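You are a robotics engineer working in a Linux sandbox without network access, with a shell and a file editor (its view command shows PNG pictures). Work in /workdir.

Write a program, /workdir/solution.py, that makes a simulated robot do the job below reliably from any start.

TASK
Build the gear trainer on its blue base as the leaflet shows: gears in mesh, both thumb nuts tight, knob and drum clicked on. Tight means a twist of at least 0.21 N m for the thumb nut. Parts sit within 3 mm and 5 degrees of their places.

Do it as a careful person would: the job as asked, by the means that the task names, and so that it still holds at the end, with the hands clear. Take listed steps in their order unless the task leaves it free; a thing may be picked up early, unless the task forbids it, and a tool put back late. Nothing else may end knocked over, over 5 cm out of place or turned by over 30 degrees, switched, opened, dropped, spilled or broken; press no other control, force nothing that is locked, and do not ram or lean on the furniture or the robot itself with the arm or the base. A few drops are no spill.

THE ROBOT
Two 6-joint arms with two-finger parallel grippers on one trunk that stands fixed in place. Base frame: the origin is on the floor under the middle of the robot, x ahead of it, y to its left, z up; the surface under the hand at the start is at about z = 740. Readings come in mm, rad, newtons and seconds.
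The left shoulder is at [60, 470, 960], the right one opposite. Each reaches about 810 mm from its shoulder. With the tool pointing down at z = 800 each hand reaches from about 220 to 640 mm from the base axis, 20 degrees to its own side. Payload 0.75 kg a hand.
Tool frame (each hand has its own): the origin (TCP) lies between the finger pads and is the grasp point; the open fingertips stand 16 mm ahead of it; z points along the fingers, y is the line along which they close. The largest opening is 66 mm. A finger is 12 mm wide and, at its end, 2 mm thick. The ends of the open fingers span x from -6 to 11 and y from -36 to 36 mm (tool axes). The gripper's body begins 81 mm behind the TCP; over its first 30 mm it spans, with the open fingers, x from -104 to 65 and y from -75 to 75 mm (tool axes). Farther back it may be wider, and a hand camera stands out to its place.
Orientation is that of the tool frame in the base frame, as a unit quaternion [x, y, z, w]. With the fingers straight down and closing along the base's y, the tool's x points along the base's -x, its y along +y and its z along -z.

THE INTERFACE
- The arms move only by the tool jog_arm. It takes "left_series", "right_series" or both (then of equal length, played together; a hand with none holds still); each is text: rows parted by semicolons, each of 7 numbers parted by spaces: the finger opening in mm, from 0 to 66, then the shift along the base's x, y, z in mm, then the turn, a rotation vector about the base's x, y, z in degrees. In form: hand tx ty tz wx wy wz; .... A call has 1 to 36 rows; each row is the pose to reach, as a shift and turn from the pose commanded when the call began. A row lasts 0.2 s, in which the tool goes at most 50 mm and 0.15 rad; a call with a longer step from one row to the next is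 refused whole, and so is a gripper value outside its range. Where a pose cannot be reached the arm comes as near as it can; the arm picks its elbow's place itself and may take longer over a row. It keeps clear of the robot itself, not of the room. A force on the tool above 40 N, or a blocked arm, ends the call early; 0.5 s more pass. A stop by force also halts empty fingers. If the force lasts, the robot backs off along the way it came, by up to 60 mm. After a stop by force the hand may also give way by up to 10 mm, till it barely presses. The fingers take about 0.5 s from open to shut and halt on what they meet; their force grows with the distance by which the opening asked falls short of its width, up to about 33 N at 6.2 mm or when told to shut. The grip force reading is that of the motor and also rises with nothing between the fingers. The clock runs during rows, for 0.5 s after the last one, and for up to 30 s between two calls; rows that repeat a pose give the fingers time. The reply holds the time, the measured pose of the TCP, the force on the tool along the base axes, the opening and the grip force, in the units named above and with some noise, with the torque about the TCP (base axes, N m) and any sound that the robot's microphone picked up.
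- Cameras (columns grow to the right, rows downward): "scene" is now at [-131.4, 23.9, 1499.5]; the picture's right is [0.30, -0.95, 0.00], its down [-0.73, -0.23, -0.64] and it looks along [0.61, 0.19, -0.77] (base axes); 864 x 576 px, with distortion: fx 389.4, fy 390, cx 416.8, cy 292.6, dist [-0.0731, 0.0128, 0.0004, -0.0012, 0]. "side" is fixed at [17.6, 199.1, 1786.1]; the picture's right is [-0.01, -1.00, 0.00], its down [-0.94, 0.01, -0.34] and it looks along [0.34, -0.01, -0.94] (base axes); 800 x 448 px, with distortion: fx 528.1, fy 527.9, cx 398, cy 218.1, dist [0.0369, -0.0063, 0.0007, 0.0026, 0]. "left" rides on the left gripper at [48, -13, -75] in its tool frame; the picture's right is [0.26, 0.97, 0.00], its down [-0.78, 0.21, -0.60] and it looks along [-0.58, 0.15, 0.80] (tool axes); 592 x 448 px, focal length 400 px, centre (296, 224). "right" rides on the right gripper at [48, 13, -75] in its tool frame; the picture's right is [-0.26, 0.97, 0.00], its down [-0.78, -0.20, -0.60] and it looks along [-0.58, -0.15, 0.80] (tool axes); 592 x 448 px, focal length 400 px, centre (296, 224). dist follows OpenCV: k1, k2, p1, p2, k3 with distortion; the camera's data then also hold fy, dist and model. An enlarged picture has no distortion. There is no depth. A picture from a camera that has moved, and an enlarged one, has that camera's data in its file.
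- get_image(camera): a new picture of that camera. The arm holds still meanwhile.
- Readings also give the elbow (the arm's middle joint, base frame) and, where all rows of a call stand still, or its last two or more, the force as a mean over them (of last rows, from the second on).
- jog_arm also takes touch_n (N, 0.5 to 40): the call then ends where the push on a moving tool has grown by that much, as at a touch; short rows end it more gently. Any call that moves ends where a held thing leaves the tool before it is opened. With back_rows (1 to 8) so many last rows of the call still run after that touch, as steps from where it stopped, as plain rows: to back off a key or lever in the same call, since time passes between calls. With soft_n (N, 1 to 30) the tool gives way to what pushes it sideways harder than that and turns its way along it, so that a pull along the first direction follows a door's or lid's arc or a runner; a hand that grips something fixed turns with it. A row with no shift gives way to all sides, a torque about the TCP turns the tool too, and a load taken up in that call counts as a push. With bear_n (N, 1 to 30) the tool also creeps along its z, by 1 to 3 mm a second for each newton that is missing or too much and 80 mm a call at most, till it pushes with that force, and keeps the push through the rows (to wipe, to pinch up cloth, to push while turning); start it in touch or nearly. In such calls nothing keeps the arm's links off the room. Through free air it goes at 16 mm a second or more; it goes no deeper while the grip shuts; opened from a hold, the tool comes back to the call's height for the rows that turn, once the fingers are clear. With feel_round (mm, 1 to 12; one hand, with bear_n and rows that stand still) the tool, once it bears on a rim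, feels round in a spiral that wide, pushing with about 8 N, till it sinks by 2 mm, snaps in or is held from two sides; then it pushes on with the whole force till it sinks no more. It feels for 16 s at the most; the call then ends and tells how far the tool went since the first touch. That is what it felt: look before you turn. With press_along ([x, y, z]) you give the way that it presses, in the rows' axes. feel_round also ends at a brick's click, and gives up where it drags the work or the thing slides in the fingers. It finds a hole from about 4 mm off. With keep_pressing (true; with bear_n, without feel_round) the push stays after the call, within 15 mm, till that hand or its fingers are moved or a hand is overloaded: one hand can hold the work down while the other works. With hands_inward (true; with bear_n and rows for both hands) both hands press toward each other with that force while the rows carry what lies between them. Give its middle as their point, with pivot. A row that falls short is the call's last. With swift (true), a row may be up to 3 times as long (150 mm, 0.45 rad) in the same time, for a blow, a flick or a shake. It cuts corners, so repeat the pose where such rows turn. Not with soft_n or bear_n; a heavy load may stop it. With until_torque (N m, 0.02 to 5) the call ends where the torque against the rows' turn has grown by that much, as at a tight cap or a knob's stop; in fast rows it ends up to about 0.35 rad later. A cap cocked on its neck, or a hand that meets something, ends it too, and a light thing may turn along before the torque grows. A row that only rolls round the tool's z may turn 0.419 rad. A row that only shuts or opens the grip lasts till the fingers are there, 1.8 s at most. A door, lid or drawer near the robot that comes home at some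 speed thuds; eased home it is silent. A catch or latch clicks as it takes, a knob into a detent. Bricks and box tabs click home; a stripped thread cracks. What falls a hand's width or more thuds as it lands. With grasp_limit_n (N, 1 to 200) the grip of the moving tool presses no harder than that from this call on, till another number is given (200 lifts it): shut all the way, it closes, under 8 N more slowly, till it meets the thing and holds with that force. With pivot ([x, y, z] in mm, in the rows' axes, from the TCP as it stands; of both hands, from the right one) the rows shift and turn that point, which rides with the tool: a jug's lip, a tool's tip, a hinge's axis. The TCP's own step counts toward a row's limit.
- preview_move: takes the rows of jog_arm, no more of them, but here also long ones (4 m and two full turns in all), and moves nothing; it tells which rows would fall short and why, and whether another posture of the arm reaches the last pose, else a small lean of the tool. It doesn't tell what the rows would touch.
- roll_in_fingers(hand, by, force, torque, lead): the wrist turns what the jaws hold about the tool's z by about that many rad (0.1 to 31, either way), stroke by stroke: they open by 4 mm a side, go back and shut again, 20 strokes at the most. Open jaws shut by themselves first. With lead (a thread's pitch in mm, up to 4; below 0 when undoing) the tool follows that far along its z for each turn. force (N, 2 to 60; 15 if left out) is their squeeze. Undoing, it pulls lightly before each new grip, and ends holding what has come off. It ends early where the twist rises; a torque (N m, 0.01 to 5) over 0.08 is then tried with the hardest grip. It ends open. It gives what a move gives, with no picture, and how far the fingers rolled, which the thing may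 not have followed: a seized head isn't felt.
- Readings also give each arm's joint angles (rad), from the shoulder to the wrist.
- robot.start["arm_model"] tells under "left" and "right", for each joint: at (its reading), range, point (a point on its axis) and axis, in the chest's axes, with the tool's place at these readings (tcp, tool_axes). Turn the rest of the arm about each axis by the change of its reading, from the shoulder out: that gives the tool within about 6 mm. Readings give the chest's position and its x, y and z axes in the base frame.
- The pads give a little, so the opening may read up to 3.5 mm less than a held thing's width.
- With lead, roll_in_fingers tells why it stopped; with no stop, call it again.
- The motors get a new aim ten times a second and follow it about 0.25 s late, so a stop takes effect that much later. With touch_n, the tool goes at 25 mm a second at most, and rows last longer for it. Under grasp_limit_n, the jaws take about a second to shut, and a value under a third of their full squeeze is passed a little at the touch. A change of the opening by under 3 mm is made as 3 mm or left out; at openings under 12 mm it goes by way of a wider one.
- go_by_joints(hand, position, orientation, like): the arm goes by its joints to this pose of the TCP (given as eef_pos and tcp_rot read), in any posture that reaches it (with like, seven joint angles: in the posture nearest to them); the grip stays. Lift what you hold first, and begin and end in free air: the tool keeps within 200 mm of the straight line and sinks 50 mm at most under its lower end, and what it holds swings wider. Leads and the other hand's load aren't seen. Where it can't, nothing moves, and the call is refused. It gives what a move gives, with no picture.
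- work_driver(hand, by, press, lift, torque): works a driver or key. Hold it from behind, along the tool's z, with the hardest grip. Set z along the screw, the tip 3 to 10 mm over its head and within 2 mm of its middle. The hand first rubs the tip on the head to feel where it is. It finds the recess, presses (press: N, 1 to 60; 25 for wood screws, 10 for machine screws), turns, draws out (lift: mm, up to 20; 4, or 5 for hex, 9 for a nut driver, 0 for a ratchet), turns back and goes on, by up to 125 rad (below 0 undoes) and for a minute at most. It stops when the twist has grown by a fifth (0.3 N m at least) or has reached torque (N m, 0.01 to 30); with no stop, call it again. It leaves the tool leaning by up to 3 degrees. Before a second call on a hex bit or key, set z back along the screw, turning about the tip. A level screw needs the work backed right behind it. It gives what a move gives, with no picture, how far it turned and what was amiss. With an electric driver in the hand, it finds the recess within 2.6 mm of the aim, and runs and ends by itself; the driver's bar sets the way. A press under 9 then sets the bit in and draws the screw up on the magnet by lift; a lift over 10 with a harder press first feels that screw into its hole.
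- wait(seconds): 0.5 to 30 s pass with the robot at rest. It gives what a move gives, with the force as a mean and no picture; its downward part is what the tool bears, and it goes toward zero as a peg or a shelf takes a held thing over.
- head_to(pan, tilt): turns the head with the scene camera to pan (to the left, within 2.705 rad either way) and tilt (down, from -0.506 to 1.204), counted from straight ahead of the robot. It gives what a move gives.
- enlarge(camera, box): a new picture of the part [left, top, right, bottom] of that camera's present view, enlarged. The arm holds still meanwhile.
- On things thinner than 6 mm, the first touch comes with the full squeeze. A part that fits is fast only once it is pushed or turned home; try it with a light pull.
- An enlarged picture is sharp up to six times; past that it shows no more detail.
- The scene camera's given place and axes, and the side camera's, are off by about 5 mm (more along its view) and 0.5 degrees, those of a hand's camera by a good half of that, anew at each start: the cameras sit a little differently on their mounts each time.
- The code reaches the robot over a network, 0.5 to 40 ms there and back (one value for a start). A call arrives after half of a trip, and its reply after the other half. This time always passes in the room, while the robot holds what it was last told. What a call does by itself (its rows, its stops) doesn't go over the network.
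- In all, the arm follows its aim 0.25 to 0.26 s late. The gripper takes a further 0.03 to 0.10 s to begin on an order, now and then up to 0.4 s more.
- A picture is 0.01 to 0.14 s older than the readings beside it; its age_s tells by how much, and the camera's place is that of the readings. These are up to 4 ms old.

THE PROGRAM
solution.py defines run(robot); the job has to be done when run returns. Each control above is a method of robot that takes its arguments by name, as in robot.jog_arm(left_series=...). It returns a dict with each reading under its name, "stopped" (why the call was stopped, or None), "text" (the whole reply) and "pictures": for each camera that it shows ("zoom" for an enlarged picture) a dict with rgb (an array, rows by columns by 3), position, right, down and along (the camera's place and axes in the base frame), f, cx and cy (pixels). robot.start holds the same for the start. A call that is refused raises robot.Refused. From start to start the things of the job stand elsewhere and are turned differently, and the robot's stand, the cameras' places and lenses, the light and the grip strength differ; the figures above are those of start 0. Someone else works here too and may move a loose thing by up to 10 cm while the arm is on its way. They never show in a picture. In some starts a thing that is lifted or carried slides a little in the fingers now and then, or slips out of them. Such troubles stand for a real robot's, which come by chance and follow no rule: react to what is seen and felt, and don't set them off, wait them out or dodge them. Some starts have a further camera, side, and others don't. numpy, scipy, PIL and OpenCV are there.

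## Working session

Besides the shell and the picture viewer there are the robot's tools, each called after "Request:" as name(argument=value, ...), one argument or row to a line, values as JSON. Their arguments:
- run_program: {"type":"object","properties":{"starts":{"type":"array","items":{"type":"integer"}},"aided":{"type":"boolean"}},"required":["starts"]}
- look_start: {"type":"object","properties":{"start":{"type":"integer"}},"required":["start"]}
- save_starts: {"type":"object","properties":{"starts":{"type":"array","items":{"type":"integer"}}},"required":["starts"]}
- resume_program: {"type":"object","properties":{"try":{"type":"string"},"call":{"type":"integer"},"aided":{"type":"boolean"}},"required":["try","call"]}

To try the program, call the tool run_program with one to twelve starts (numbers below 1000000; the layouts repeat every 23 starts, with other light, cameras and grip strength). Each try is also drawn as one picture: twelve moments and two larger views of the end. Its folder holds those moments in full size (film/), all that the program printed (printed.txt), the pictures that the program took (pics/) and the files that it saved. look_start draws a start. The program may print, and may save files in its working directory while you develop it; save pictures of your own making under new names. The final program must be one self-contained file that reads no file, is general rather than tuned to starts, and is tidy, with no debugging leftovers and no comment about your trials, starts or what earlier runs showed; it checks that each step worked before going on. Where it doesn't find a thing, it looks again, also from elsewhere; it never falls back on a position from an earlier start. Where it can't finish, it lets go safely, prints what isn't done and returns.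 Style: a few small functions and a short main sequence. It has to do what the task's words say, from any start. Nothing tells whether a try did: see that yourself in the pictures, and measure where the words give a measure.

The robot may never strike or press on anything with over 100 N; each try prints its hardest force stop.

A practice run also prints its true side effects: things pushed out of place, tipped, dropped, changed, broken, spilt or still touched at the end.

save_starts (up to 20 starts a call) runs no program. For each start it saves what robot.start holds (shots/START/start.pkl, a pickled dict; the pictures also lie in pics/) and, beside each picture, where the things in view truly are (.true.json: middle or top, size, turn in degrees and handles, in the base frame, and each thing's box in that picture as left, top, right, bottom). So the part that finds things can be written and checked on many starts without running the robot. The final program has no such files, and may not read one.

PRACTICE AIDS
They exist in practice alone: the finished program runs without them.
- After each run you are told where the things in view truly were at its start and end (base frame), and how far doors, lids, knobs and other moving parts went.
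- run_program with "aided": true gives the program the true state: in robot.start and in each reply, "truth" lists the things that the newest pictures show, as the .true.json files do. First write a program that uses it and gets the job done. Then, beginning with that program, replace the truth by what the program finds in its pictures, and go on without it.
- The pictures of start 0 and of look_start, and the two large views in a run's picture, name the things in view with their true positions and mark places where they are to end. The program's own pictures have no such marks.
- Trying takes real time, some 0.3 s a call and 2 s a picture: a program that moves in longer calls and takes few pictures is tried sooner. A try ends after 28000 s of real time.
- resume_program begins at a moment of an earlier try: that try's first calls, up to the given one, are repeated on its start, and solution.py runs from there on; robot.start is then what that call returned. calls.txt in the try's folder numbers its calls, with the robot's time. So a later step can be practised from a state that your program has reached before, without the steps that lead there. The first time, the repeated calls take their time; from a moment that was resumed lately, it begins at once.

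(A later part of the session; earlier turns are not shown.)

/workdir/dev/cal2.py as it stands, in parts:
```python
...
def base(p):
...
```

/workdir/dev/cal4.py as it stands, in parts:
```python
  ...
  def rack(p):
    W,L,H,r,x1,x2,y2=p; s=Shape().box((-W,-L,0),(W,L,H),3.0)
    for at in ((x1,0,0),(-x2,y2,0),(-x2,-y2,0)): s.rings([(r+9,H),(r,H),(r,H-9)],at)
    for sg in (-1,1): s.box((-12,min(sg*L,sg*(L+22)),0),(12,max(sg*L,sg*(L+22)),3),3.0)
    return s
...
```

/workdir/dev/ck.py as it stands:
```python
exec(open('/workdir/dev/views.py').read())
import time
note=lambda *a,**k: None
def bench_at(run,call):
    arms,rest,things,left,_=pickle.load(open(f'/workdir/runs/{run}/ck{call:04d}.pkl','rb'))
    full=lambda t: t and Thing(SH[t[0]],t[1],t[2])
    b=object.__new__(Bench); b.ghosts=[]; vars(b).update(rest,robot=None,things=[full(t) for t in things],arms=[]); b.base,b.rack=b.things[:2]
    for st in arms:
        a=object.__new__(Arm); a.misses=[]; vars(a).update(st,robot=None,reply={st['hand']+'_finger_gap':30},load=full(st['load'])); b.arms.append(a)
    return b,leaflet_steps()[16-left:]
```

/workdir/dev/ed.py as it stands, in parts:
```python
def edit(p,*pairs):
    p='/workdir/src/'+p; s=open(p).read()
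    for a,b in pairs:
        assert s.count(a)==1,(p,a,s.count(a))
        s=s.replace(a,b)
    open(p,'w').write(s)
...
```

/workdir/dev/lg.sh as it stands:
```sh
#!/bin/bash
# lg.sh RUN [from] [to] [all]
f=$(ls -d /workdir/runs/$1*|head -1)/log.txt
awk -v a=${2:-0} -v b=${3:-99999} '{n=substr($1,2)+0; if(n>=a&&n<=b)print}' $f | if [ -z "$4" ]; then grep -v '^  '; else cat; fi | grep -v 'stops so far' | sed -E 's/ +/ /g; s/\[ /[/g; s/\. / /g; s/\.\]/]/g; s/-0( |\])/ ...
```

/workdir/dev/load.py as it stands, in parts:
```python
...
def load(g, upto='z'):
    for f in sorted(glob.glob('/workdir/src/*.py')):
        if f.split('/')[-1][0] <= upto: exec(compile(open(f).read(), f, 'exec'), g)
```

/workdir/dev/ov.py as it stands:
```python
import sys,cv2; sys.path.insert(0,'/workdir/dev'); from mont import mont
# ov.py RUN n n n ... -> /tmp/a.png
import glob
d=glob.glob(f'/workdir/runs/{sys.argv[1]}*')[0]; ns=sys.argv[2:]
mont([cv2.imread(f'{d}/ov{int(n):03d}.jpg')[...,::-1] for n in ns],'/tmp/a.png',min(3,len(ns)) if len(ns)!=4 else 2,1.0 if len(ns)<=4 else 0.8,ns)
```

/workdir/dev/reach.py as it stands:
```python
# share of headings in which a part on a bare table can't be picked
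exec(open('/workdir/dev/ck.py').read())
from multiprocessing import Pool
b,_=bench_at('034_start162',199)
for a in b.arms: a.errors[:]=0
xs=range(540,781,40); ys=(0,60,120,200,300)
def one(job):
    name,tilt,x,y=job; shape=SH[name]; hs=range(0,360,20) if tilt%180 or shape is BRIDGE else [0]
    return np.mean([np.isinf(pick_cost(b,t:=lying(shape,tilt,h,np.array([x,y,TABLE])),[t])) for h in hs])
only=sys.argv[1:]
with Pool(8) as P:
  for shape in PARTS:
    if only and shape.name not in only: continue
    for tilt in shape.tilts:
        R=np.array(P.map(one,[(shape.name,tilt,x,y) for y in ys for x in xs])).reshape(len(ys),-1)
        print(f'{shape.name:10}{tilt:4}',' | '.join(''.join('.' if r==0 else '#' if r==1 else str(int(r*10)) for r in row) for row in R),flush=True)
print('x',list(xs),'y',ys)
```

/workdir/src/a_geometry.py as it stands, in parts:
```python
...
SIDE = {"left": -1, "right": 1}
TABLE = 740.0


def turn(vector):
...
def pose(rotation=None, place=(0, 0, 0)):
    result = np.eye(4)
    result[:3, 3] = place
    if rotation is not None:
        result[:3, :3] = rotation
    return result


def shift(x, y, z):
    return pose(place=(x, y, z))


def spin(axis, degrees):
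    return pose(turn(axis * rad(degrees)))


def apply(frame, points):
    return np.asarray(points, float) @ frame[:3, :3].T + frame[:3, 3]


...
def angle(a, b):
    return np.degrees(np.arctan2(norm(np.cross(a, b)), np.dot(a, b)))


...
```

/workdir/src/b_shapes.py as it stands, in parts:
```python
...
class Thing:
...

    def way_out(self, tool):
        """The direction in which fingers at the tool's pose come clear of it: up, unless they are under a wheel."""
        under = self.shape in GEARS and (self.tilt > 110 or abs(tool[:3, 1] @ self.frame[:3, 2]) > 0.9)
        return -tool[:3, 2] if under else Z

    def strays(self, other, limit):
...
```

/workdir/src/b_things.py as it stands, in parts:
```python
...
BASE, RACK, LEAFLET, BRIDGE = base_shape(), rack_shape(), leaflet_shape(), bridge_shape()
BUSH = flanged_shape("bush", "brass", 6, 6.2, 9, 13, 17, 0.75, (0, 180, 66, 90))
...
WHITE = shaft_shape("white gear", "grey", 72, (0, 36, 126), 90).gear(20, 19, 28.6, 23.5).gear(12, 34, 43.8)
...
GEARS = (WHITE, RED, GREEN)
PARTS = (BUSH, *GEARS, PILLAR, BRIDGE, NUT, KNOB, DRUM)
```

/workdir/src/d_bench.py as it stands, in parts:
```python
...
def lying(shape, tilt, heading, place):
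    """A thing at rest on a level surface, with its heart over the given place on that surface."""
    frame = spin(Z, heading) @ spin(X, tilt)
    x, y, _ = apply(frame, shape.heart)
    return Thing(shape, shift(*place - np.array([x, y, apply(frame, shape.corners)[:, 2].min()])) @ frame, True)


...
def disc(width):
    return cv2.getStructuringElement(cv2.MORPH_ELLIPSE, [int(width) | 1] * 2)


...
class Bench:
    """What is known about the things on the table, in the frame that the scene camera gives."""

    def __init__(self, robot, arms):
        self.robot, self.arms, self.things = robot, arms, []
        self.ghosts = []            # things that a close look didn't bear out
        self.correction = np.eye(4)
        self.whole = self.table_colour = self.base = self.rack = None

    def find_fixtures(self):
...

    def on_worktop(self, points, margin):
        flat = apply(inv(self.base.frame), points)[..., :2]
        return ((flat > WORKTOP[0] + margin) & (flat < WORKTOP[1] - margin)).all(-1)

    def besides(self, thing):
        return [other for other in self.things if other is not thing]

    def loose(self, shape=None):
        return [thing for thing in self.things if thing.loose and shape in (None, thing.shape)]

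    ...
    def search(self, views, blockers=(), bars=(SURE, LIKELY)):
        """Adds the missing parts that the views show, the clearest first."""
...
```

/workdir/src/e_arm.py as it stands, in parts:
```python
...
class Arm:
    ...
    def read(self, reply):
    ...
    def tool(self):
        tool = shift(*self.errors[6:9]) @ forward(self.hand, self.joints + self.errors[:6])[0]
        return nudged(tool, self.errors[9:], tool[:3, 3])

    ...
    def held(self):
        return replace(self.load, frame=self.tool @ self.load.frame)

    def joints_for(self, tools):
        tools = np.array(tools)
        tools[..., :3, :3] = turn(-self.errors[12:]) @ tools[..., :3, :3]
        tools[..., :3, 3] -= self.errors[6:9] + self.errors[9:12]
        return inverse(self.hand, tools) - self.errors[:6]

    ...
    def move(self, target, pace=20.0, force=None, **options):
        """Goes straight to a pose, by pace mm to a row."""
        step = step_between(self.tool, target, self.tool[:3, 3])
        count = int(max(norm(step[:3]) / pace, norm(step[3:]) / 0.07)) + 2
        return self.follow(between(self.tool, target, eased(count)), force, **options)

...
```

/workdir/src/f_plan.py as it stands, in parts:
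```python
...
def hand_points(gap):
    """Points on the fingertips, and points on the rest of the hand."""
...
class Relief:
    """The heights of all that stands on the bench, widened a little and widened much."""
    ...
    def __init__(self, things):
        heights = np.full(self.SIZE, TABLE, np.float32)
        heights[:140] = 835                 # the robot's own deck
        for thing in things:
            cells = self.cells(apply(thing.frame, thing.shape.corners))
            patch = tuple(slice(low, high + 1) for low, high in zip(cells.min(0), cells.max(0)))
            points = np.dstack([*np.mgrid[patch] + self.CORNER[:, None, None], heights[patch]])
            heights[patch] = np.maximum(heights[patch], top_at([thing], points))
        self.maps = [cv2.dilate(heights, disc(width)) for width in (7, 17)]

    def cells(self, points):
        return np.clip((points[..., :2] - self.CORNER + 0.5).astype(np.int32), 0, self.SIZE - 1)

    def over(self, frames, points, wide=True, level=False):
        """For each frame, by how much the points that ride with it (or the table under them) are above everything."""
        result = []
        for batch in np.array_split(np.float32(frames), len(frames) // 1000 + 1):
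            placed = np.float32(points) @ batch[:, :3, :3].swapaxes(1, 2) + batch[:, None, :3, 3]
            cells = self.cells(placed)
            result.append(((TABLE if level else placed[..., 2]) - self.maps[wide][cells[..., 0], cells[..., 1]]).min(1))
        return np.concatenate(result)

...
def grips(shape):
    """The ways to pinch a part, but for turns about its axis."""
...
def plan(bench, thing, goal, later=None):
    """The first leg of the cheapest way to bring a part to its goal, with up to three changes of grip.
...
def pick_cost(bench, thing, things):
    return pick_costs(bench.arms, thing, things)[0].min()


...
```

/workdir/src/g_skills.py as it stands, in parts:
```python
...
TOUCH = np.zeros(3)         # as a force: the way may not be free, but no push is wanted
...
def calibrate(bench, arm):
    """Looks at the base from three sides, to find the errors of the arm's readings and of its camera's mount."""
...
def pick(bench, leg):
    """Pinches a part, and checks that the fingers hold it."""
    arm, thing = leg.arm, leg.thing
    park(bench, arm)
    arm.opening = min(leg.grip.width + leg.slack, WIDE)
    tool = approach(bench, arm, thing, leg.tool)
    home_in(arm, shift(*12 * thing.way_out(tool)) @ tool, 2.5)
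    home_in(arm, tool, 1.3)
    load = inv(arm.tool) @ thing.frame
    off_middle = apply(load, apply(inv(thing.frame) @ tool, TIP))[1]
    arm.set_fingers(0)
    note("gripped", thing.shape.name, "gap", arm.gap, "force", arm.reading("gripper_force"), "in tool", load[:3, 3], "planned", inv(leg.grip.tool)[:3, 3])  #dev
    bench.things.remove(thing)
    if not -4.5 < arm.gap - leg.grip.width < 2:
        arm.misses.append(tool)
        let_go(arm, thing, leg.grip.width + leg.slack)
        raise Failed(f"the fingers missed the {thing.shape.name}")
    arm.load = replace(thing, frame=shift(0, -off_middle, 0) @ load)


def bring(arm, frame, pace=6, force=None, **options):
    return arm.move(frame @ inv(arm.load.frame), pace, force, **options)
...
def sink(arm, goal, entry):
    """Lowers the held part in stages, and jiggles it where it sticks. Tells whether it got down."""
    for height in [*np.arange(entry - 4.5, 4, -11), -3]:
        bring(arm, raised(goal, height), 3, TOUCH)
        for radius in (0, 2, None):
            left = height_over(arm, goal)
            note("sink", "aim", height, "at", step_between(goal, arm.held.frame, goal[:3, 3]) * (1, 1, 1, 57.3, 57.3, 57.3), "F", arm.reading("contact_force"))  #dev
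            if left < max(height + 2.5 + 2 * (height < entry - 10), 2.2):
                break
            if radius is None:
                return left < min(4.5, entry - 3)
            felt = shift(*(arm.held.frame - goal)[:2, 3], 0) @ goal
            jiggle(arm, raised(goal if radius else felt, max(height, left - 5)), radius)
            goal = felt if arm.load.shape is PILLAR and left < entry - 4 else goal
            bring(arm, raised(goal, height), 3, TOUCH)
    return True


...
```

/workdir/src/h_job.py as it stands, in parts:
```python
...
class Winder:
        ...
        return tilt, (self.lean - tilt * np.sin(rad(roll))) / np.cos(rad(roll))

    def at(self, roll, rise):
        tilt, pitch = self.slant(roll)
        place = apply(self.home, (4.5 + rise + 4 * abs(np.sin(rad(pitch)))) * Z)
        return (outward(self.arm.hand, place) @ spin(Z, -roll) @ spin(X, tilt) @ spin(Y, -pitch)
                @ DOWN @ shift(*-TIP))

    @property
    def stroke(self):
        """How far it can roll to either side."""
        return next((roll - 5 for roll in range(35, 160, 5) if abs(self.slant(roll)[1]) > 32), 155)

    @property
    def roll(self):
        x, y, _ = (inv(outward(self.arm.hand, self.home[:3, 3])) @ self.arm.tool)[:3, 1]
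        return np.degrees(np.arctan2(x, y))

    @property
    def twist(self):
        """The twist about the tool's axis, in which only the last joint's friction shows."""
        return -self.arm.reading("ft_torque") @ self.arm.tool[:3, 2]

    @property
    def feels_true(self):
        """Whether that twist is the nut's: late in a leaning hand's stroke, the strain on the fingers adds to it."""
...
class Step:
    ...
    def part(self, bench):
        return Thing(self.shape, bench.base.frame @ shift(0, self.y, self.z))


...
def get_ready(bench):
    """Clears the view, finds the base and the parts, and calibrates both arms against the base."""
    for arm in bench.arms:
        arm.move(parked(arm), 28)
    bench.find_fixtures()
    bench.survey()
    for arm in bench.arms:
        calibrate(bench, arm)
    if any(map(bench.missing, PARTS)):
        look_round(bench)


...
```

```bash
cd /workdir; cat > dev/layouts.py <<'EOF'
# first checkpoints of one run per layout: parts relative to the base
exec(open('/workdir/dev/ck.py').read())
import glob,re,os
L={}
for d in sorted(glob.glob('/workdir/runs/0[3-9]*_start*'),reverse=True):
    n=int(d.split('start')[1])%23; cks=sorted(glob.glob(d+'/ck*.pkl'))
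    if n in L or not cks or int(cks[0][-8:-4])<10: continue
    try: b,todo=bench_at(os.path.basename(d),int(cks[0][-8:-4]))
    except Exception as e: continue
    if len(b.loose())==16: L[n]=b
if __name__=='__main__':
    print(sorted(L))
    for n,b in sorted(L.items()):
        c=b.base.heart
        print(n,'base',c[:2].round(), ' '.join(f"{t.shape.name[:2]}{'/%d'%t.tilt if t.tilt>3 else ''}({(t.heart-c)[0]:.0f},{(t.heart-c)[1]:.0f})" for t in b.loose() if t.shape in GEARS or t.tilt>3 or (t.heart-c)[0]>125))
    for s in PARTS:
        P=np.array([(t.heart-b.base.heart)[:2] for b in L.values() for t in b.loose(s)]); print(s.name,P.min(0).round(),P.max(0).round())
EOF
python dev/layouts.py; time python dev/reach.py
```

```text
[0, 1, 2, 3, 4, 5, 6, 7, 8, 9, 10, 11, 12, 13, 14, 15, 16, 17, 18, 19, 20, 21]
0 base [442. 161.] bu(265,325) bu(135,224) re(-160,294) gr(24,213) br(132,0) wh(-113,139) th(130,-183)
1 base [454.  59.] bu(159,306) gr(126,81) dr(206,-170) pi(163,-43) wh(-134,275) re/108(-114,100)
2 base [460.  68.] re(237,238) gr(43,379) wh(138,121)
3 base [444.  62.] bu(170,196) re(-64,184) gr(36,382) pi/90(80,425) wh(129,53) br(134,-132)
4 base [ 452. -132.] kn(149,-138) dr(153,-54) gr/52(1,372) re/102(88,162) wh/35(167,317)
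5 base [508.   4.] bu(154,396) re(60,91) gr(-4,383) dr(144,-158) wh(-64,22)
6 base [448.  64.] re(-72,332) gr(140,138) wh(127,43) th(159,-273)
7 base [488.  18.] bu(214,327) re(80,85) kn(127,-155) gr(-41,259) pi(137,11) wh(-119,151) bu(147,103)
8 base [451.  58.] bu(163,102) kn(191,-229) re(79,159) dr(209,-297) gr/52(-12,187) th(173,-97) wh/37(158,283)
9 base [495.  14.] bu(157,135) re/80(-5,194) gr(-150,385) pi(132,-26) wh(49,378)
10 base [ 446. -238.] bu(142,-17) re(114,152) gr/52(-61,237) wh(208,284)
11 base [ 483. -184.] re(-184,-53) dr(150,-13) gr(-48,307) wh/40(153,318) th(126,-188)
12 base [497.  17.] bu(132,131) kn(140,-64) re(-147,237) gr(-14,168) wh/35(-57,309)
13 base [495.   7.] bu(177,99) re(108,24) gr(207,335) th(150,-240) wh/34(141,188)
14 base [505.   1.] bu(216,328) re(-75,191) gr(147,54) wh(-125,297)
15 base [407. -77.] bu(156,265) kn(143,-180) re(131,150) gr/52(93,32) pi(180,-279) th(168,-51) wh(6,183)
16 base [ 510. -188.] bu(158,-16) re(-204,384) gr(-113,286) th(145,-75) th(166,-318) wh/35(79,188)
17 base [500.  16.] bu(132,186) re(112,34) gr(137,341) th(130,-49) wh(-64,385)
18 base [ 543. -146.] re(73,92) gr(-19,384) wh/34(156,237)
19 base [456.  53.] bu(246,218) re(-91,280) gr(156,136) pi(136,-214) wh(18,185)
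20 base [504.   6.] re(-96,272) gr(-144,365) wh/35(76,190)
21 base [499.  10.] bu(146,43) bu(161,238) re(-83,226) dr(126,-318) gr(207,316) pi(202,-300) wh/36(-78,68)
bush [-224. -187.] [265. 424.]
white gear [-134.   22.] [208. 385.]
red gear [-204.  -53.] [237. 384.]
green gear [-150.   32.] [207. 385.]
pillar [-223. -419.] [202. 425.]
bridge [-194. -261.] [134. 256.]
thumb nut [-194. -378.] [173.  86.]
knob [-202. -401.] [191. -53.]
drum [-170. -331.] [209. -13.]
bush         0 ...#### | ....### | .....## | ......# | .......
bush       180 ...#### | ....### | .....## | ......# | ......#
bush        66 .15#### | ..36### | ...46## | ....37# | .....49
bush        90 .15#### | ...4### | ....4## | ....16# | .....18
white gear   0 ....### | .....## | .....## | ......# | .......
white gear  36 ...1### | ....1## | .....3# | ......5 | .......
white gear 126 ...1### | ....2## | .....5# | ......6 | .......
red gear     0 ....### | .....## | ......# | ....... | .......
red gear   104 ...5### | ....6## | .....8# | ......8 | .......
red gear    76 ...37## | ....58# | .....6# | ......6 | .......
green gear   0 ....### | .....## | ......# | ....... | .......
green gear  52 ...1### | ....2## | .....2# | ......6 | .......
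green gear 124 ...1### | ....1## | .....3# | ......6 | .......
pillar       0 ...#### | ....### | .....## | ......# | .......
pillar      90 .26#### | ..16### | ...16## | ....27# | .....29
bridge       0 ..115## | ...268# | ..24468 | ...2355 | ....245
thumb nut    0 ...#### | ....### | .....## | ......# | ......#
thumb nut  180 ...#### | ....### | .....## | ......# | ......#
thumb nut   90 .15#### | ...4### | ....4## | ....06# | .....09
knob         0 ...#### | ....### | .....## | ......# | ......#
knob       180 ...#### | ....### | .....## | ......# | ......#
knob        90 ..1#### | ...3### | ....4## | .....4# | ......6
drum         0 ...#### | ....### | .....## | ......# | ......#
drum       180 ...#### | ....### | .....## | ......# | ......#
drum        90 ..1#### | ...3### | ....4## | .....4# | ......#
x [540, 580, 620, 660, 700, 740, 780] y (0, 60, 120, 200, 300)
real	5m12.481s
user	9m42.943s
sys	0m20.862s
```

```bash
cd /workdir; bash dev/lg.sh 043_start36 385 402 all | cut -c1-250 | head -50
```

```text
c385 t730 sight left base span 2.23 rough 0.64 score 0.61 n 84 tilt 0.03 off [0.1 0 0.2 0 0 0 ] [ov154 n385]
c385 t730 sight left bridge span 2.14 rough 0.51 score 0.51 n 72 tilt 0.10 off [0.7 0 0.4 0.1 0.1 -0.2] [ov155 n385]
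c385 t730 load left thumb nut first 0.52 score 0.52 off (tool) [0 0 0 0 0 -0.1] [ov156 n385]
 c386 t731 move left free miss [-0.4 0.7 0.1 -0.1 -0.1 0.1] q [0.2 4.1 -8.1 1.1 6.7 -2.3] hd [-1 1 1 -1 -1 1] F [0.9 -1.1 2.1] gap 26.60 
 c387 t732 move left free miss [-1 1 -1.1 -0.1 0.2 0.1] q [1.6 2 -7.3 -5.2 3.5 3 ] hd [-1 1 -1 -1 1 -1] F [-7.5 5.8 0 ] gap 26.60 
 c388 t734 move left free miss [-0.7 0.7 -0.9 -0.1 0.2 -0.1] q [1.7 0.9 -4.5 -5.9 1.7 5.5] hd [1 1 -1 -1 1 1] F [-9.1 7.8 1.8] gap 26.60 
 c389 t735 move left free miss [-1.1 -1.1 0.3 -0.1 0.1 -0.2] q [-1.7 0.7 -0.2 -4.1 -0.5 3.8] hd [1 1 -1 -1 1 1] F [-9.3 9.1 0.1] gap 26.60 
 c390 t736 move left free miss [-0.1 -0.8 -0.3 0.1 0 0.1] q [-1.7 -2.8 4.3 2.1 -3.1 -4.2] hd [-1 1 -1 -1 1 1] F [-7.9 5.4 0.7] gap 26.60 
 c391 t738 move left [0 0 0] miss [2.3 -2.1 8.7 -0.4 -0.8 0 ] q [-1.5 11.7 7 5 -3.6 -3.5] hd [-1 1 1 -1 -1 -1] F [-8.5 6.7 11.5] gap 26.60 
c391 t738 sink aim -3 at [2.5 -2.2 5.7 -0.4 -0.8 0 ] F [-8.5 6.7 11.5]
 c392 t742 move left [0 0 0] miss [0.2 0.1 3.2 0 0.2 -0.3] q [1.4 3.5 5.6 -4.5 -11.5 9.1] hd [1 -1 -1 -1 -1 1] F [-4.2 3.8 -5.1] gap 26.60 
 c393 t744 move left [0 0 0] miss [2.5 -1.9 6.5 -0.3 -0.5 -0.1] q [0.1 4.9 12.6 0.6 -8.2 2 ] hd [1 -1 1 -1 -1 1] F [9.9 -8 -0.7] gap 26.60 
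c393 t744 sink aim -3 at [2.7 -2 3.4 -0.3 -0.5 -0.1] F [9.9 -8 -0.7]
 c394 t749 move left [0 0 0] miss [2.5 -1.5 5.4 -0.5 -0.5 -0.2] q [1.2 5.7 6.7 -1.6 0 5 ] hd [1 -1 1 -1 -1 1] F [11.7 -8.4 -2.8] gap 26.60 
 c395 t750 move left [0 0 0] miss [2.7 -1.6 6.4 -0.5 -0.6 0 ] q [0.9 7.6 6.5 0.2 0.1 1.6] hd [1 1 1 -1 -1 1] F [-0.3 0.7 12 ] gap 26.60 
c395 t750 sink aim -3 at [2.9 -1.7 3.4 -0.5 -0.6 0 ] F [-0.3 0.7 12 ]
 c396 t751 move left [0 0 0] miss [-0.1 0.1 0.2 0.3 0 0 ] q [-1.1 -1 3.5 4.3 -6.2 -2.3] hd [1 1 1 -1 -1 1] F [-8.7 8.1 2.9] gap 26.60 
c397 t752 TEXT stopped in row 1 (left hand): the force on the tool passed its limit at 40 N
 c398 t754 move left free miss [-0.3 0.5 0.1 -0.1 0 0.3] q [-0.2 2.7 -5.1 1.8 3.6 -6.4] hd [0 -1 -1 0 1 -1] F [3.7 -1.5 -6.5] gap 36.70 
c399 t754 sight left base span 2.58 rough 0.51 score 0.43 n 52 tilt 0.02 off [0.3 0 0.1 0 0 0 ] [ov157 n399]
c399 t754 sight left bridge span 2.48 rough 0.51 score 0.35 n 66 tilt 0.05 off [0.6 -0.1 0.3 0 0 -0.1] [ov158 n399]
c399 t754 sight left thumb nut span 12.83 rough 0.18 score 0.04 n 82 tilt 0.04 off [-0.2 0 -6.7 0 0 0.1] [ov159 n399]
c399 t754 sight left thumb nut span 12.83 rough 0.15 score 0.11 n 148 tilt 179.82 off [-0.3 -0.2 -6.6 0 0.2 0 ] [ov160 n399]
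c399 t754 sight left thumb nut span 37.78 rough 0.28 score 0.29 n 73 tilt 3.94 off [-7.8 6.2 -1.6 0 -3.9 0 ] [ov161 n399]
c399 t754 sight left thumb nut span 37.78 rough 0.29 score 0.25 n 114 tilt 168.36 off [-13.8 -31 15.1 11.5 -1.9 -0.5] [ov162 n399]
c399 t754 TROUBLE the thumb nut isn't in its place
c399 t754 CHECKPOINT 12 cpu 63.88
 c400 t763 move left free miss [1.7 1.6 -1.7 -0.3 0 0.1] q [5.4 1.2 -8.9 -4.9 10 3.7] hd [1 1 -1 1 1 -1] F [-11.8 10.3 -2.1] gap 65.90 
c401 t763 sight left base span 2.97 rough 0.26 score 0.73 n 311 tilt 0.08 off [0.3 -0.2 0.5 -0.1 0 0 ] [ov163 n401]
c401 t763 sight left thumb nut span 12.80 rough 0.31 score 0.12 n 91 tilt 0.05 off [-0.2 0.1 -5.9 0 0 0 ] [ov164 n401]
c401 t763 sight left thumb nut span 12.80 rough 0.29 score 0.11 n 142 tilt 179.99 off [-0.1 0 -1.1 0 0 0 ] [ov165 n401]
c401 t763 sight left thumb nut span 37.77 rough 0.43 score 0.28 n 78 tilt 7.87 off [-10.9 -36.3 16.1 7.9 -0.6 -0.4] [ov166 n401]
c401 t763 sight left thumb nut span 37.77 rough 0.40 score 0.28 n 132 tilt 171.20 off [-11.9 -33.6 21.1 7.2 -5 0.8] [ov167 n401]
```

```bash
cd /workdir; bash dev/lg.sh 043_start36 366 385 | cut -c1-200 | grep -E "LEG|gripped|load|turn"; bash dev/lg.sh 043_start36 402 470 | cut -c1-200 | grep -E "LEG|gripped|sink|DONE|NOT|TROUBLE|look"; python dev/ov.py 043_start36 153 156 159 164
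```

```text
c370 t702 LEG thumb nut 104.00 [354.6 -78.3 746.6] tilt 0.03 left 0.87 last lean -15.03 slack 18
c380 t722 gripped thumb nut gap 26.60 force 33.10 in tool [6.8 -0.1 19.8] planned [6.7 0 20.8]
c380 t722 turn 0.27 clash 0.00
c383 t728 load left thumb nut first 0.41 score 0.43 off (tool) [1 0 -0.9 0.1 2.7 -0.3] [ov153 n383]
c385 t730 load left thumb nut first 0.52 score 0.52 off (tool) [0 0 0 0 0 -0.1] [ov156 n385]
c409 t772 LEG thumb nut 104.00 [644.8 -232.7 746.6] tilt 0.03 right 7.72 last lean 44.97 slack 18
c418 t794 gripped thumb nut gap 26.60 force 32.60 in tool [-4 -0.8 19.9] planned [-4.2 0 19.3]
c429 t810 sink aim -3 at [0.3 0.6 5.1 0.4 -0.3 -0.1] F [-10.2 -12.7 8.2]
c431 t817 sink aim -3 at [0.7 2.6 5.5 0.9 -0.1 -0.2] F [2.6 1.3 7 ]
c433 t823 sink aim -3 at [0 0.7 -0.2 0.1 -0.3 0.1] F [-9.6 -12 7 ]
c437 t827 DONE thumb nut 0.35 -1.55 0.27
```

View /tmp/a.png

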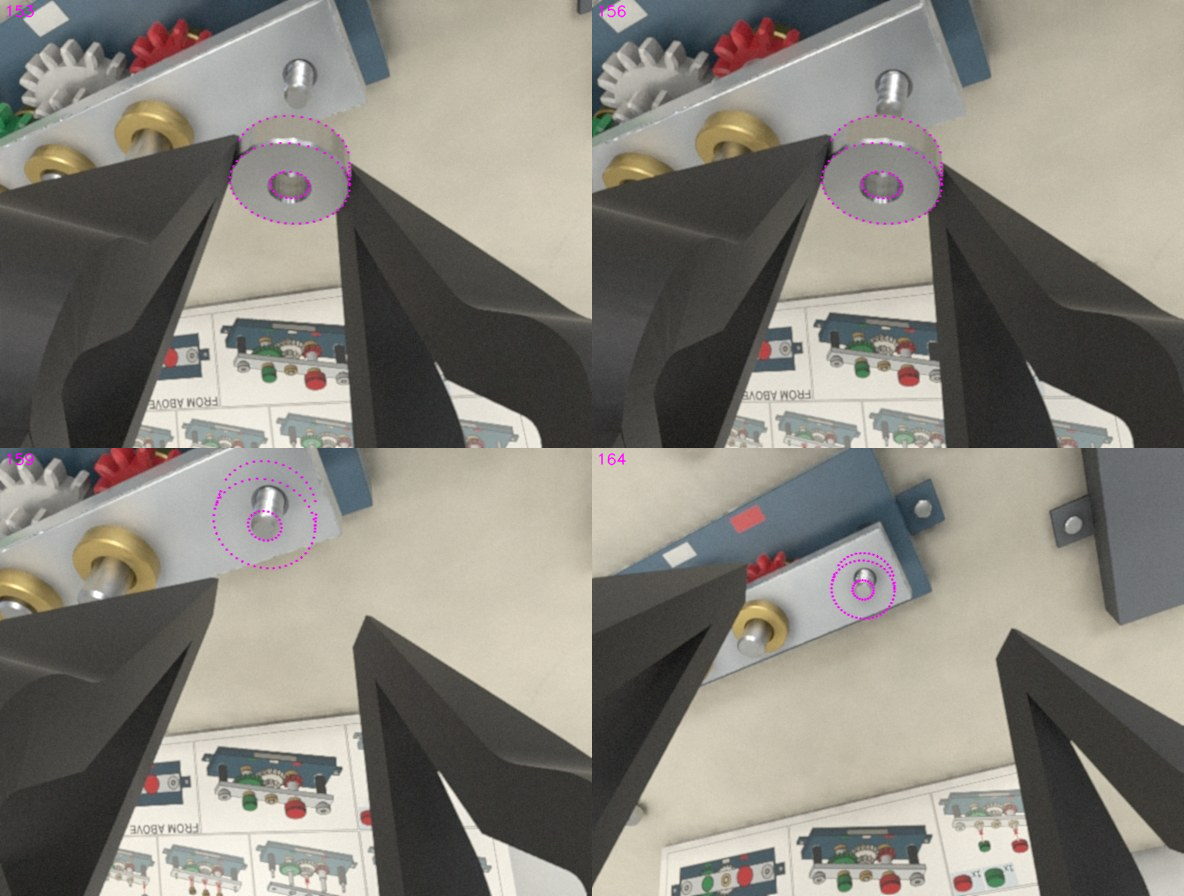

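```bash
cd /workdir; python - <<'EOF'
import glob,re,collections,numpy as np
rows=[]
for f in sorted(glob.glob('runs/03[3-9]*/log.txt')+glob.glob('runs/04[0-3]*/log.txt')):
    last=[];name=None
    for l in open(f):
        if ' gripped ' in l: name=l.split('gripped ')[1].split(' gap')[0]; last=[]
        m=re.search(r'sink aim (\S+) at \[([^\]]*)\]',l)
        if m: last.append((float(m[1]),np.array(m[2].split(),float)))
        if last and re.search(r'DONE|NOT HOME|TROUBLE',l):
            ok='DONE' in l and 'NOT' not in l
            a,v=last[-1]; rows.append((name,ok,np.hypot(*v[:2]),v[2],len(last),f.split('/')[1],l.split()[0],l.strip()[:70])); last=[]
for n in sorted({r[0] for r in rows}):
    R=[r for r in rows if r[0]==n]; g=np.array([r[2:4] for r in R if r[1]])
    print(n,len(R),'ok lateral pct 50/95/99/max',np.percentile(g[:,0],[50,95,99,100]).round(1),'left',np.percentile(g[:,1],[50,95,99,100]).round(1),' late-accepted ok:',[(round(r[2],1).item(),r[3].item()) for r in R if r[1] and r[3]>2.2][:14])
    for r in R:
        if not r[1]: print('    BAD %.1f %.1f'%r[2:4],*r[4:])
EOF
```

```text
bridge 30 ok lateral pct 50/95/99/max [0.6 1.4 2.2 2.5] left [-0.2  0.7  0.7  0.7]  late-accepted ok: []
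bush 194 ok lateral pct 50/95/99/max [0.8 1.6 2.2 2.7] left [0.6 1.8 2.9 3. ]  late-accepted ok: [(2.4, 3.0), (1.7, 2.9), (0.6, 2.4), (2.2, 2.9)]
drum 29 ok lateral pct 50/95/99/max [0.9 2.1 2.2 2.2] left [0.7 1.3 1.4 1.4]  late-accepted ok: []
green gear 32 ok lateral pct 50/95/99/max [1.  4.2 4.7 4.8] left [-0.   1.7  2.3  2.3]  late-accepted ok: [(3.2, 2.3)]
knob 29 ok lateral pct 50/95/99/max [1.1 2.  2.1 2.2] left [0.2 1.7 3.5 4. ]  late-accepted ok: [(1.5, 4.0)]
pillar 62 ok lateral pct 50/95/99/max [0.8 1.5 1.8 2. ] left [-0.3  0.6  1.2  1.4]  late-accepted ok: []
red gear 32 ok lateral pct 50/95/99/max [1.1 3.9 5.1 5.6] left [0.1 0.5 2.3 3.1]  late-accepted ok: [(4.1, 3.1)]
thumb nut 60 ok lateral pct 50/95/99/max [0.6 1.3 2.6 3.2] left [0.2 1.4 2.3 2.8]  late-accepted ok: [(3.2, 2.8)]
    BAD 3.4 3.4 3 043_start36 c399 c399 t754 TROUBLE the thumb nut isn't in its place
white gear 32 ok lateral pct 50/95/99/max [1.  2.8 3.4 3.5] left [0.3 1.2 1.5 1.5]  late-accepted ok: []
```

```bash
cd /workdir; cat > /tmp/e1.py <<'EOF'
exec(open('/workdir/dev/ed.py').read())
edit('a_geometry.py', ('''TABLE = 740.0
''', '''TABLE = 740.0
DECK_EDGE, DECK_UNDERSIDE, DECK_TOP = 185, 774, 850     # the robot's own deck, which may jut out over the table
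'''))
edit('f_plan.py',
('''        heights[:140] = 835                 # the robot's own deck
''', ''),
('''        self.maps = [cv2.dilate(heights, disc(width)) for width in (7, 17)]
''', '''        self.maps = [cv2.dilate(heights, disc(width)) for width in (7, 17)]
        self.maps[1][self.maps[1] == TABLE] -= 2.5      # the bare table needs less margin than things on it
'''),
('''            cells = self.cells(placed)
            result.append(((TABLE if level else placed[..., 2]) - self.maps[wide][cells[..., 0], cells[..., 1]]).min(1))
''', '''            cells, heights = self.cells(placed), TABLE if level else placed[..., 2]
            at_deck = (placed[..., 0] < DECK_EDGE + 5 * wide) & (level or heights > DECK_UNDERSIDE)
            result.append((heights - np.where(at_deck, DECK_TOP, self.maps[wide][cells[..., 0], cells[..., 1]])).min(1))
'''))
edit('b_shapes.py',
('''    def way_out(self, tool):
        """The direction in which fingers at the tool's pose come clear of it: up, unless they are under a wheel."""
        under = self.shape in GEARS and (self.tilt > 110 or abs(tool[:3, 1] @ self.frame[:3, 2]) > 0.9)
        return -tool[:3, 2] if under else Z
''', '''    @property
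    def under_deck(self):
        """How far it reaches under the robot's deck."""
        return max(DECK_EDGE + 5 - apply(self.frame, self.shape.corners)[:, 0].min(), 0)

    def way_out(self, tool):
        """The way in which fingers at the tool's pose come clear of it: up, unless a wheel or the deck is over them."""
        under_wheel = self.shape in GEARS and (self.tilt > 110 or abs(tool[:3, 1] @ self.frame[:3, 2]) > 0.9)
        return -tool[:3, 2] if under_wheel or self.under_deck else Z
'''))
edit('g_skills.py',
('''    arm.load = replace(thing, frame=shift(0, -off_middle, 0) @ load)
''', '''    arm.load = replace(thing, frame=shift(0, -off_middle, 0) @ load)
    if thing.under_deck:
        arm.move(shift(thing.under_deck + 8, 0, 5) @ arm.tool, 6, TOUCH)
'''),
('''                return left < min(4.5, entry - 3)
''', '''                return left < 4.5 and norm((arm.held.frame - goal)[:3, 3]) < entry - 3
'''))
edit('d_bench.py',
('''    def on_worktop(self, points, margin):
''', '''    def recentre(self):
        """Takes out the level shift that the arms have found between the scene camera's frame and the robot's."""
        offset = np.mean([arm.errors[6:9] for arm in self.arms], axis=0) * (1, 1, 0)
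        self.correction = shift(*-offset) @ self.correction
        for thing in self.things:
            thing.frame = shift(*-offset) @ thing.frame
        for arm in self.arms:
            arm.errors[6:9] -= offset

    def on_worktop(self, points, margin):
'''),
('''    """What is known about the things on the table, in the frame that the scene camera gives."""''',
 '''    """What is known about the things on the table."""'''))
edit('h_job.py',
('''        calibrate(bench, arm)
''', '''        calibrate(bench, arm)
    bench.recentre()
'''))
EOF
python /tmp/e1.py; python dev/build.py; cat > /tmp/p8.py <<'EOF'
exec(open('/workdir/dev/ck.py').read())
np.set_printoptions(precision=2,suppress=True,linewidth=200)
def show(b,t,part):
    leg=plan(b,t,part.frame)
    print(' ',t.shape.name,t.heart,'tilt %.0f'%t.tilt,'cost %.1f'%leg.cost,leg.arm.hand,'tool z',leg.tool[:3,2],'x',leg.tool[:3,0],'yz %.2f'%leg.tool[2,1],'q',leg.arm.joints_for(leg.tool),'last' if leg.last else leg.target[:3,3])
for run,call in (('040_start41',104),('043_start64',102),('043_start87',107),('043_start110',114)):
    b,todo=bench_at(run,call); b.recentre(); print(run,b.base.heart); show(b,b.loose(WHITE)[0],todo[0].part(b))
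t=b.loose(WHITE)[0]; h=t.heart; heading=np.degrees(np.arctan2(t.frame[0,2],-t.frame[1,2]))
for tilt in (30,32,34,36,38,40):
    print(tilt,[ '%.0f'%pick_cost(b,(u:=lying(WHITE,tilt,heading+dh,np.r_[h[0]+dx,h[1],TABLE])),[u,*b.besides(t)]) for dh in (-6,0,6) for dx in (-4,4)])
b,todo=bench_at('043_start38',366); b.recentre(); print(b.base.heart); t=b.loose(BUSH)[0]
for dx in (0,-5,-10,10,20,30):
    f=t.frame; t.frame=shift(dx,0,0)@f; show(b,t,todo[0].part(b)); t.frame=f
EOF
python /tmp/p8.py
```

```text
2027 lines
040_start41 [ 556.43 -141.13  758.  ]
  white gear [713.34  95.42 767.16] tilt 36 cost 61.8 left tool z [ 0.8  -0.15 -0.58] x [ 0.11  0.99 -0.1 ] yz 0.81 q [ 0.64  1.14  0.87 -1.02  0.46 -0.14] [407.36  56.95 743.53]
043_start64 [ 557.14 -138.97  758.  ]
  white gear [712.83  98.31 767.09] tilt 36 cost 61.9 left tool z [ 0.8  -0.14 -0.58] x [ 0.1   0.99 -0.1 ] yz 0.81 q [ 0.64  1.14  0.86 -1.    0.47 -0.16] [406.88  58.14 743.53]
043_start87 [ 555.35 -139.62  758.  ]
  white gear [711.85  97.26 766.57] tilt 35 cost inf left tool z [-0.21  0.92  0.33] x [-0.61  0.14 -0.78] yz 0.53 q [ 0.67  1.58  0.3  -1.72  2.53  1.06] last
043_start110 [ 556.08 -140.7   758.  ]
  white gear [713.16  96.23 766.88] tilt 34 cost inf left tool z [-0.2   0.92  0.33] x [-0.61  0.15 -0.78] yz 0.53 q [ 0.67  1.58  0.3  -1.72  2.53  1.06] last
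30 ['24', 'inf', '22', 'inf', '24', 'inf']
32 ['inf', 'inf', 'inf', 'inf', '23', 'inf']
34 ['30', 'inf', 'inf', 'inf', 'inf', 'inf']
36 ['24', '24', '24', '27', '30', 'inf']
38 ['22', '23', '23', '23', '23', '23']
40 ['21', '22', '22', '22', '22', '22']
[399.48 -88.84 758.  ]
  bush [173.77 172.62 750.88] tilt 0 cost inf left tool z [ 0. -0.  1.] x [-0.  1.  0.] yz 0.00 q [ 1.2   1.8   1.2  -3.15  3.01  0.37] last
  bush [168.77 172.62 750.88] tilt 0 cost inf left tool z [ 0. -0.  1.] x [-0.  1.  0.] yz 0.00 q [ 1.22  1.8   1.21 -3.15  3.02  0.35] last
  bush [163.77 172.62 750.88] tilt 0 cost inf left tool z [ 0. -0.  1.] x [-0.  1.  0.] yz 0.00 q [ 1.23  1.79  1.22 -3.15  3.02  0.34] last
  bush [183.77 172.62 750.88] tilt 0 cost 13.8 left tool z [-0.77  0.   -0.64] x [ 0.64  0.   -0.77] yz -0.00 q [ 0.81  0.74  1.81  0.58  1.35 -2.73] last
  bush [193.77 172.62 750.88] tilt 0 cost 5.1 left tool z [-0.64  0.   -0.77] x [-0.77 -0.    0.64] yz 0.00 q [0.83 0.66 1.86 0.52 1.21 0.46] last
  bush [203.77 172.62 750.88] tilt 0 cost 5.1 left tool z [-0.6   0.22 -0.77] x [-0.72  0.26  0.64] yz 0.00 q [0.9  0.74 1.69 0.33 1.37 0.33] last
```

```bash
cd /workdir; cat > /tmp/p9.py <<'EOF'
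exec(open('/workdir/dev/ck.py').read())
np.set_printoptions(precision=1,suppress=True,linewidth=200)
def worst(relief,T,gap):
    out=[]
    for pts,wide in zip(hand_points(round(gap)),(False,True)):
        d=np.array([relief.over(T[None],p[None],wide)[0] for p in pts]); k=d.argmin(); out.append(f'{d[k]:.1f} at tool {pts[k]} world {apply(T,pts[k])}')
    return out
b,todo=bench_at('043_start110',114); b.recentre(); t=b.loose(WHITE)[0]; relief=Relief(b.besides(t)); g=grips(WHITE)[-2]
fr=t.frame@spin(Z,np.degrees(np.arctan2(-t.frame[2,0],t.frame[2,1])))
print(b.rack.heart, apply(b.rack.frame,RACK.corners).max(0))
for d in (340,350,355): print(d,worst(relief,fr@spin(Z,d)@g.tool,g.width+9))
b,todo=bench_at('043_start38',366); b.recentre(); t=b.loose(BUSH)[0]; relief=Relief(b.things); arm=b.arms[0]
for g in grips(BUSH)[:72]:
    for d in range(0,360,90):
        T=t.frame@spin(Z,d-np.degrees(np.arctan2(t.frame[1,0],t.frame[0,0])))@g.tool
        if T[0,2]<-0.6 and T[2,2]<-0.3: print('lean %.0f'%angle(T[:3,2],-Z),'xz %.1f'%T[2,0],np.round(arm.joints_for(T),2).tolist(),worst(relief,T,35))
EOF
python /tmp/p9.py
```

```text
[602.  143.9 745.1] [672.2 225.9 762.4]
340 ['4.0 at tool [ 11.2 -17.4   2.3] world [672.8 115.4 766.2]', '-4.0 at tool [ 38. -75. -81.] world [582.  166.8 757.6]']
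350 ['5.0 at tool [ 10.5 -15.9   5.8] world [674.1 108.1 767.2]', '2.3 at tool [ 38. -75. -81.] world [573.1 147.8 763.9]']
355 ['5.5 at tool [ 10.5 -15.9   5.8] world [673.4 105.3 767.8]', '4.7 at tool [ 38. -75. -81.] world [569.8 137.7 766.4]']
lean 70 xz -0.9 [0.76, 0.95, 1.65, 0.68, 1.65, -2.8] ['10.2 at tool [ 8.4 19.4 16.2] world [171.7 153.2 750.2]', '-74.3 at tool [-9.9 30.  -8.2] world [188.3 142.6 775.7]']
lean 65 xz -0.9 [0.77, 0.89, 1.7, 0.66, 1.57, -2.79] ['-75.4 at tool [-8.7 28.5 -4.7] world [183.9 144.1 774.6]', '-72.8 at tool [-9.9 30.  -8.2] world [186.5 142.6 777.2]']
lean 60 xz -0.9 [0.79, 0.83, 1.75, 0.64, 1.49, -2.77] ['-74.4 at tool [-8.7 28.5 -4.7] world [182.1 144.1 775.6]', '-71.7 at tool [-9.9 30.  -8.2] world [184.6 142.6 778.3]']
lean 55 xz -0.8 [0.8, 0.78, 1.8, 0.62, 1.41, -2.76] ['-73.9 at tool [-6.  30.  -8.2] world [184.9 142.6 776.1]', '-75.5 at tool [-4.1 30.  -8.2] world [186.  142.6 774.5]']
lean 50 xz -0.8 [0.82, 0.72, 1.84, 0.6, 1.33, -2.74] ['-75.8 at tool [-5.2 28.5 -4.7] world [181.  144.1 774.2]', '-74.4 at tool [-4.1 30.  -8.2] world [184.3 142.6 775.6]']
lean 45 xz -0.7 [0.85, 0.67, 1.89, 0.58, 1.25, -2.71] ['-75.3 at tool [-5.2 28.5 -4.7] world [179.3 144.1 774.7]', '-73.6 at tool [-4.1 30.  -8.2] world [182.5 142.6 776.4]']
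lean 40 xz -0.6 [0.87, 0.62, 1.94, 0.55, 1.17, -2.68] ['-74.9 at tool [-5.2 28.5 -4.7] world [177.5 144.1 775.1]', '-73.0 at tool [-4.1 30.  -8.2] world [180.6 142.6 777. ]']
lean 40 xz 0.6 [0.86, 0.64, 1.92, 0.55, 1.17, 0.46] ['-74.6 at tool [ 12.6 -28.5  -4.7] world [177.  144.1 775.4]', '-75.2 at tool [  7.5 -30.   -8.2] world [183.2 142.6 774.8]']
lean 45 xz 0.7 [0.84, 0.69, 1.87, 0.57, 1.25, 0.43] ['-74.9 at tool [ 12.6 -28.5  -4.7] world [178.9 144.1 775.1]', '-71.9 at tool [ 13.3 -30.   -8.2] world [180.8 142.6 778.1]']
lean 50 xz 0.8 [0.82, 0.74, 1.83, 0.59, 1.33, 0.4] ['-75.4 at tool [ 12.6 -28.5  -4.7] world [180.6 144.1 774.6]', '-72.6 at tool [ 13.3 -30.   -8.2] world [182.8 142.6 777.4]']
lean 55 xz 0.8 [0.8, 0.8, 1.78, 0.62, 1.41, 0.38] ['-73.5 at tool [ 13.3 -30.   -8.2] world [184.6 142.6 776.5]', '-73.5 at tool [ 13.3 -30.   -8.2] world [184.6 142.6 776.5]']
lean 60 xz 0.9 [0.78, 0.85, 1.73, 0.64, 1.49, 0.36] ['10.3 at tool [ -1.6 -19.4  16.2] world [172.6 153.2 750.3]', '-74.6 at tool [ 13.3 -30.   -8.2] world [186.3 142.6 775.4]']
lean 65 xz 0.9 [0.77, 0.91, 1.68, 0.66, 1.57, 0.35] ['10.3 at tool [ -1.6 -19.4  16.2] world [172.1 153.2 750.3]', '-75.9 at tool [ 13.3 -30.   -8.2] world [188.  142.6 774.1]']
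lean 70 xz 0.9 [0.76, 0.97, 1.63, 0.68, 1.65, 0.34] ['10.2 at tool [ -1.6 -19.4  16.2] world [171.7 153.2 750.2]', '-50.7 at tool [-104.    0. -150.] world [362.8 172.6 710.8]']
```

```bash
cd /workdir; python - <<'EOF'
exec(open('/workdir/dev/ck.py').read())
import json
tiles=[]
for s,cam,hand in (('0','scene','left'),('0','scene','right'),('3','scene','left'),('0','side','right')):
    st=pickle.load(open(f'shots/{s}/start.pkl','rb')); c=json.load(open(f'shots/{s}/pics/000_{cam}.json')); im=st['pictures'][cam]['rgb'][...,::-1]
    T=pose(Rotation.from_quat(st[hand+'_tcp_rot']).as_matrix(),st[hand+'_eef_pos'])
    K=np.array([[c['f'],0,c['cx']],[0,c.get('fy',c['f']),c['cy']],[0,0,1]]); R=np.array([c['right'],c['down'],c['along']])
    pj=lambda P: cv2.projectPoints((apply(T,P)-c['position'])@R.T,np.zeros(3),np.zeros(3),K,np.array(c.get('dist',[0]*5),float))[0][:,0]
    m=pj([(0,0,-70)])[0].astype(int); z=5; o=m-55
    t=cv2.resize(np.ascontiguousarray((255*(im[o[1]:o[1]+110,o[0]:o[0]+110]/255.)**0.55).astype(np.uint8)),None,fx=z,fy=z,interpolation=cv2.INTER_CUBIC)
    for zz in (-81,-125):
        q=(pj([(-38,-75,zz),(38,-75,zz),(38,75,zz),(-38,75,zz)])-o+.5)*z; cv2.polylines(t,[q.astype(np.int32)],True,(255,0,255),1)
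    tiles.append(t)
cv2.imwrite('/tmp/a.png',np.vstack([np.hstack(tiles[:2]),np.hstack(tiles[2:])]))
EOF
```

```text
(no output)
```

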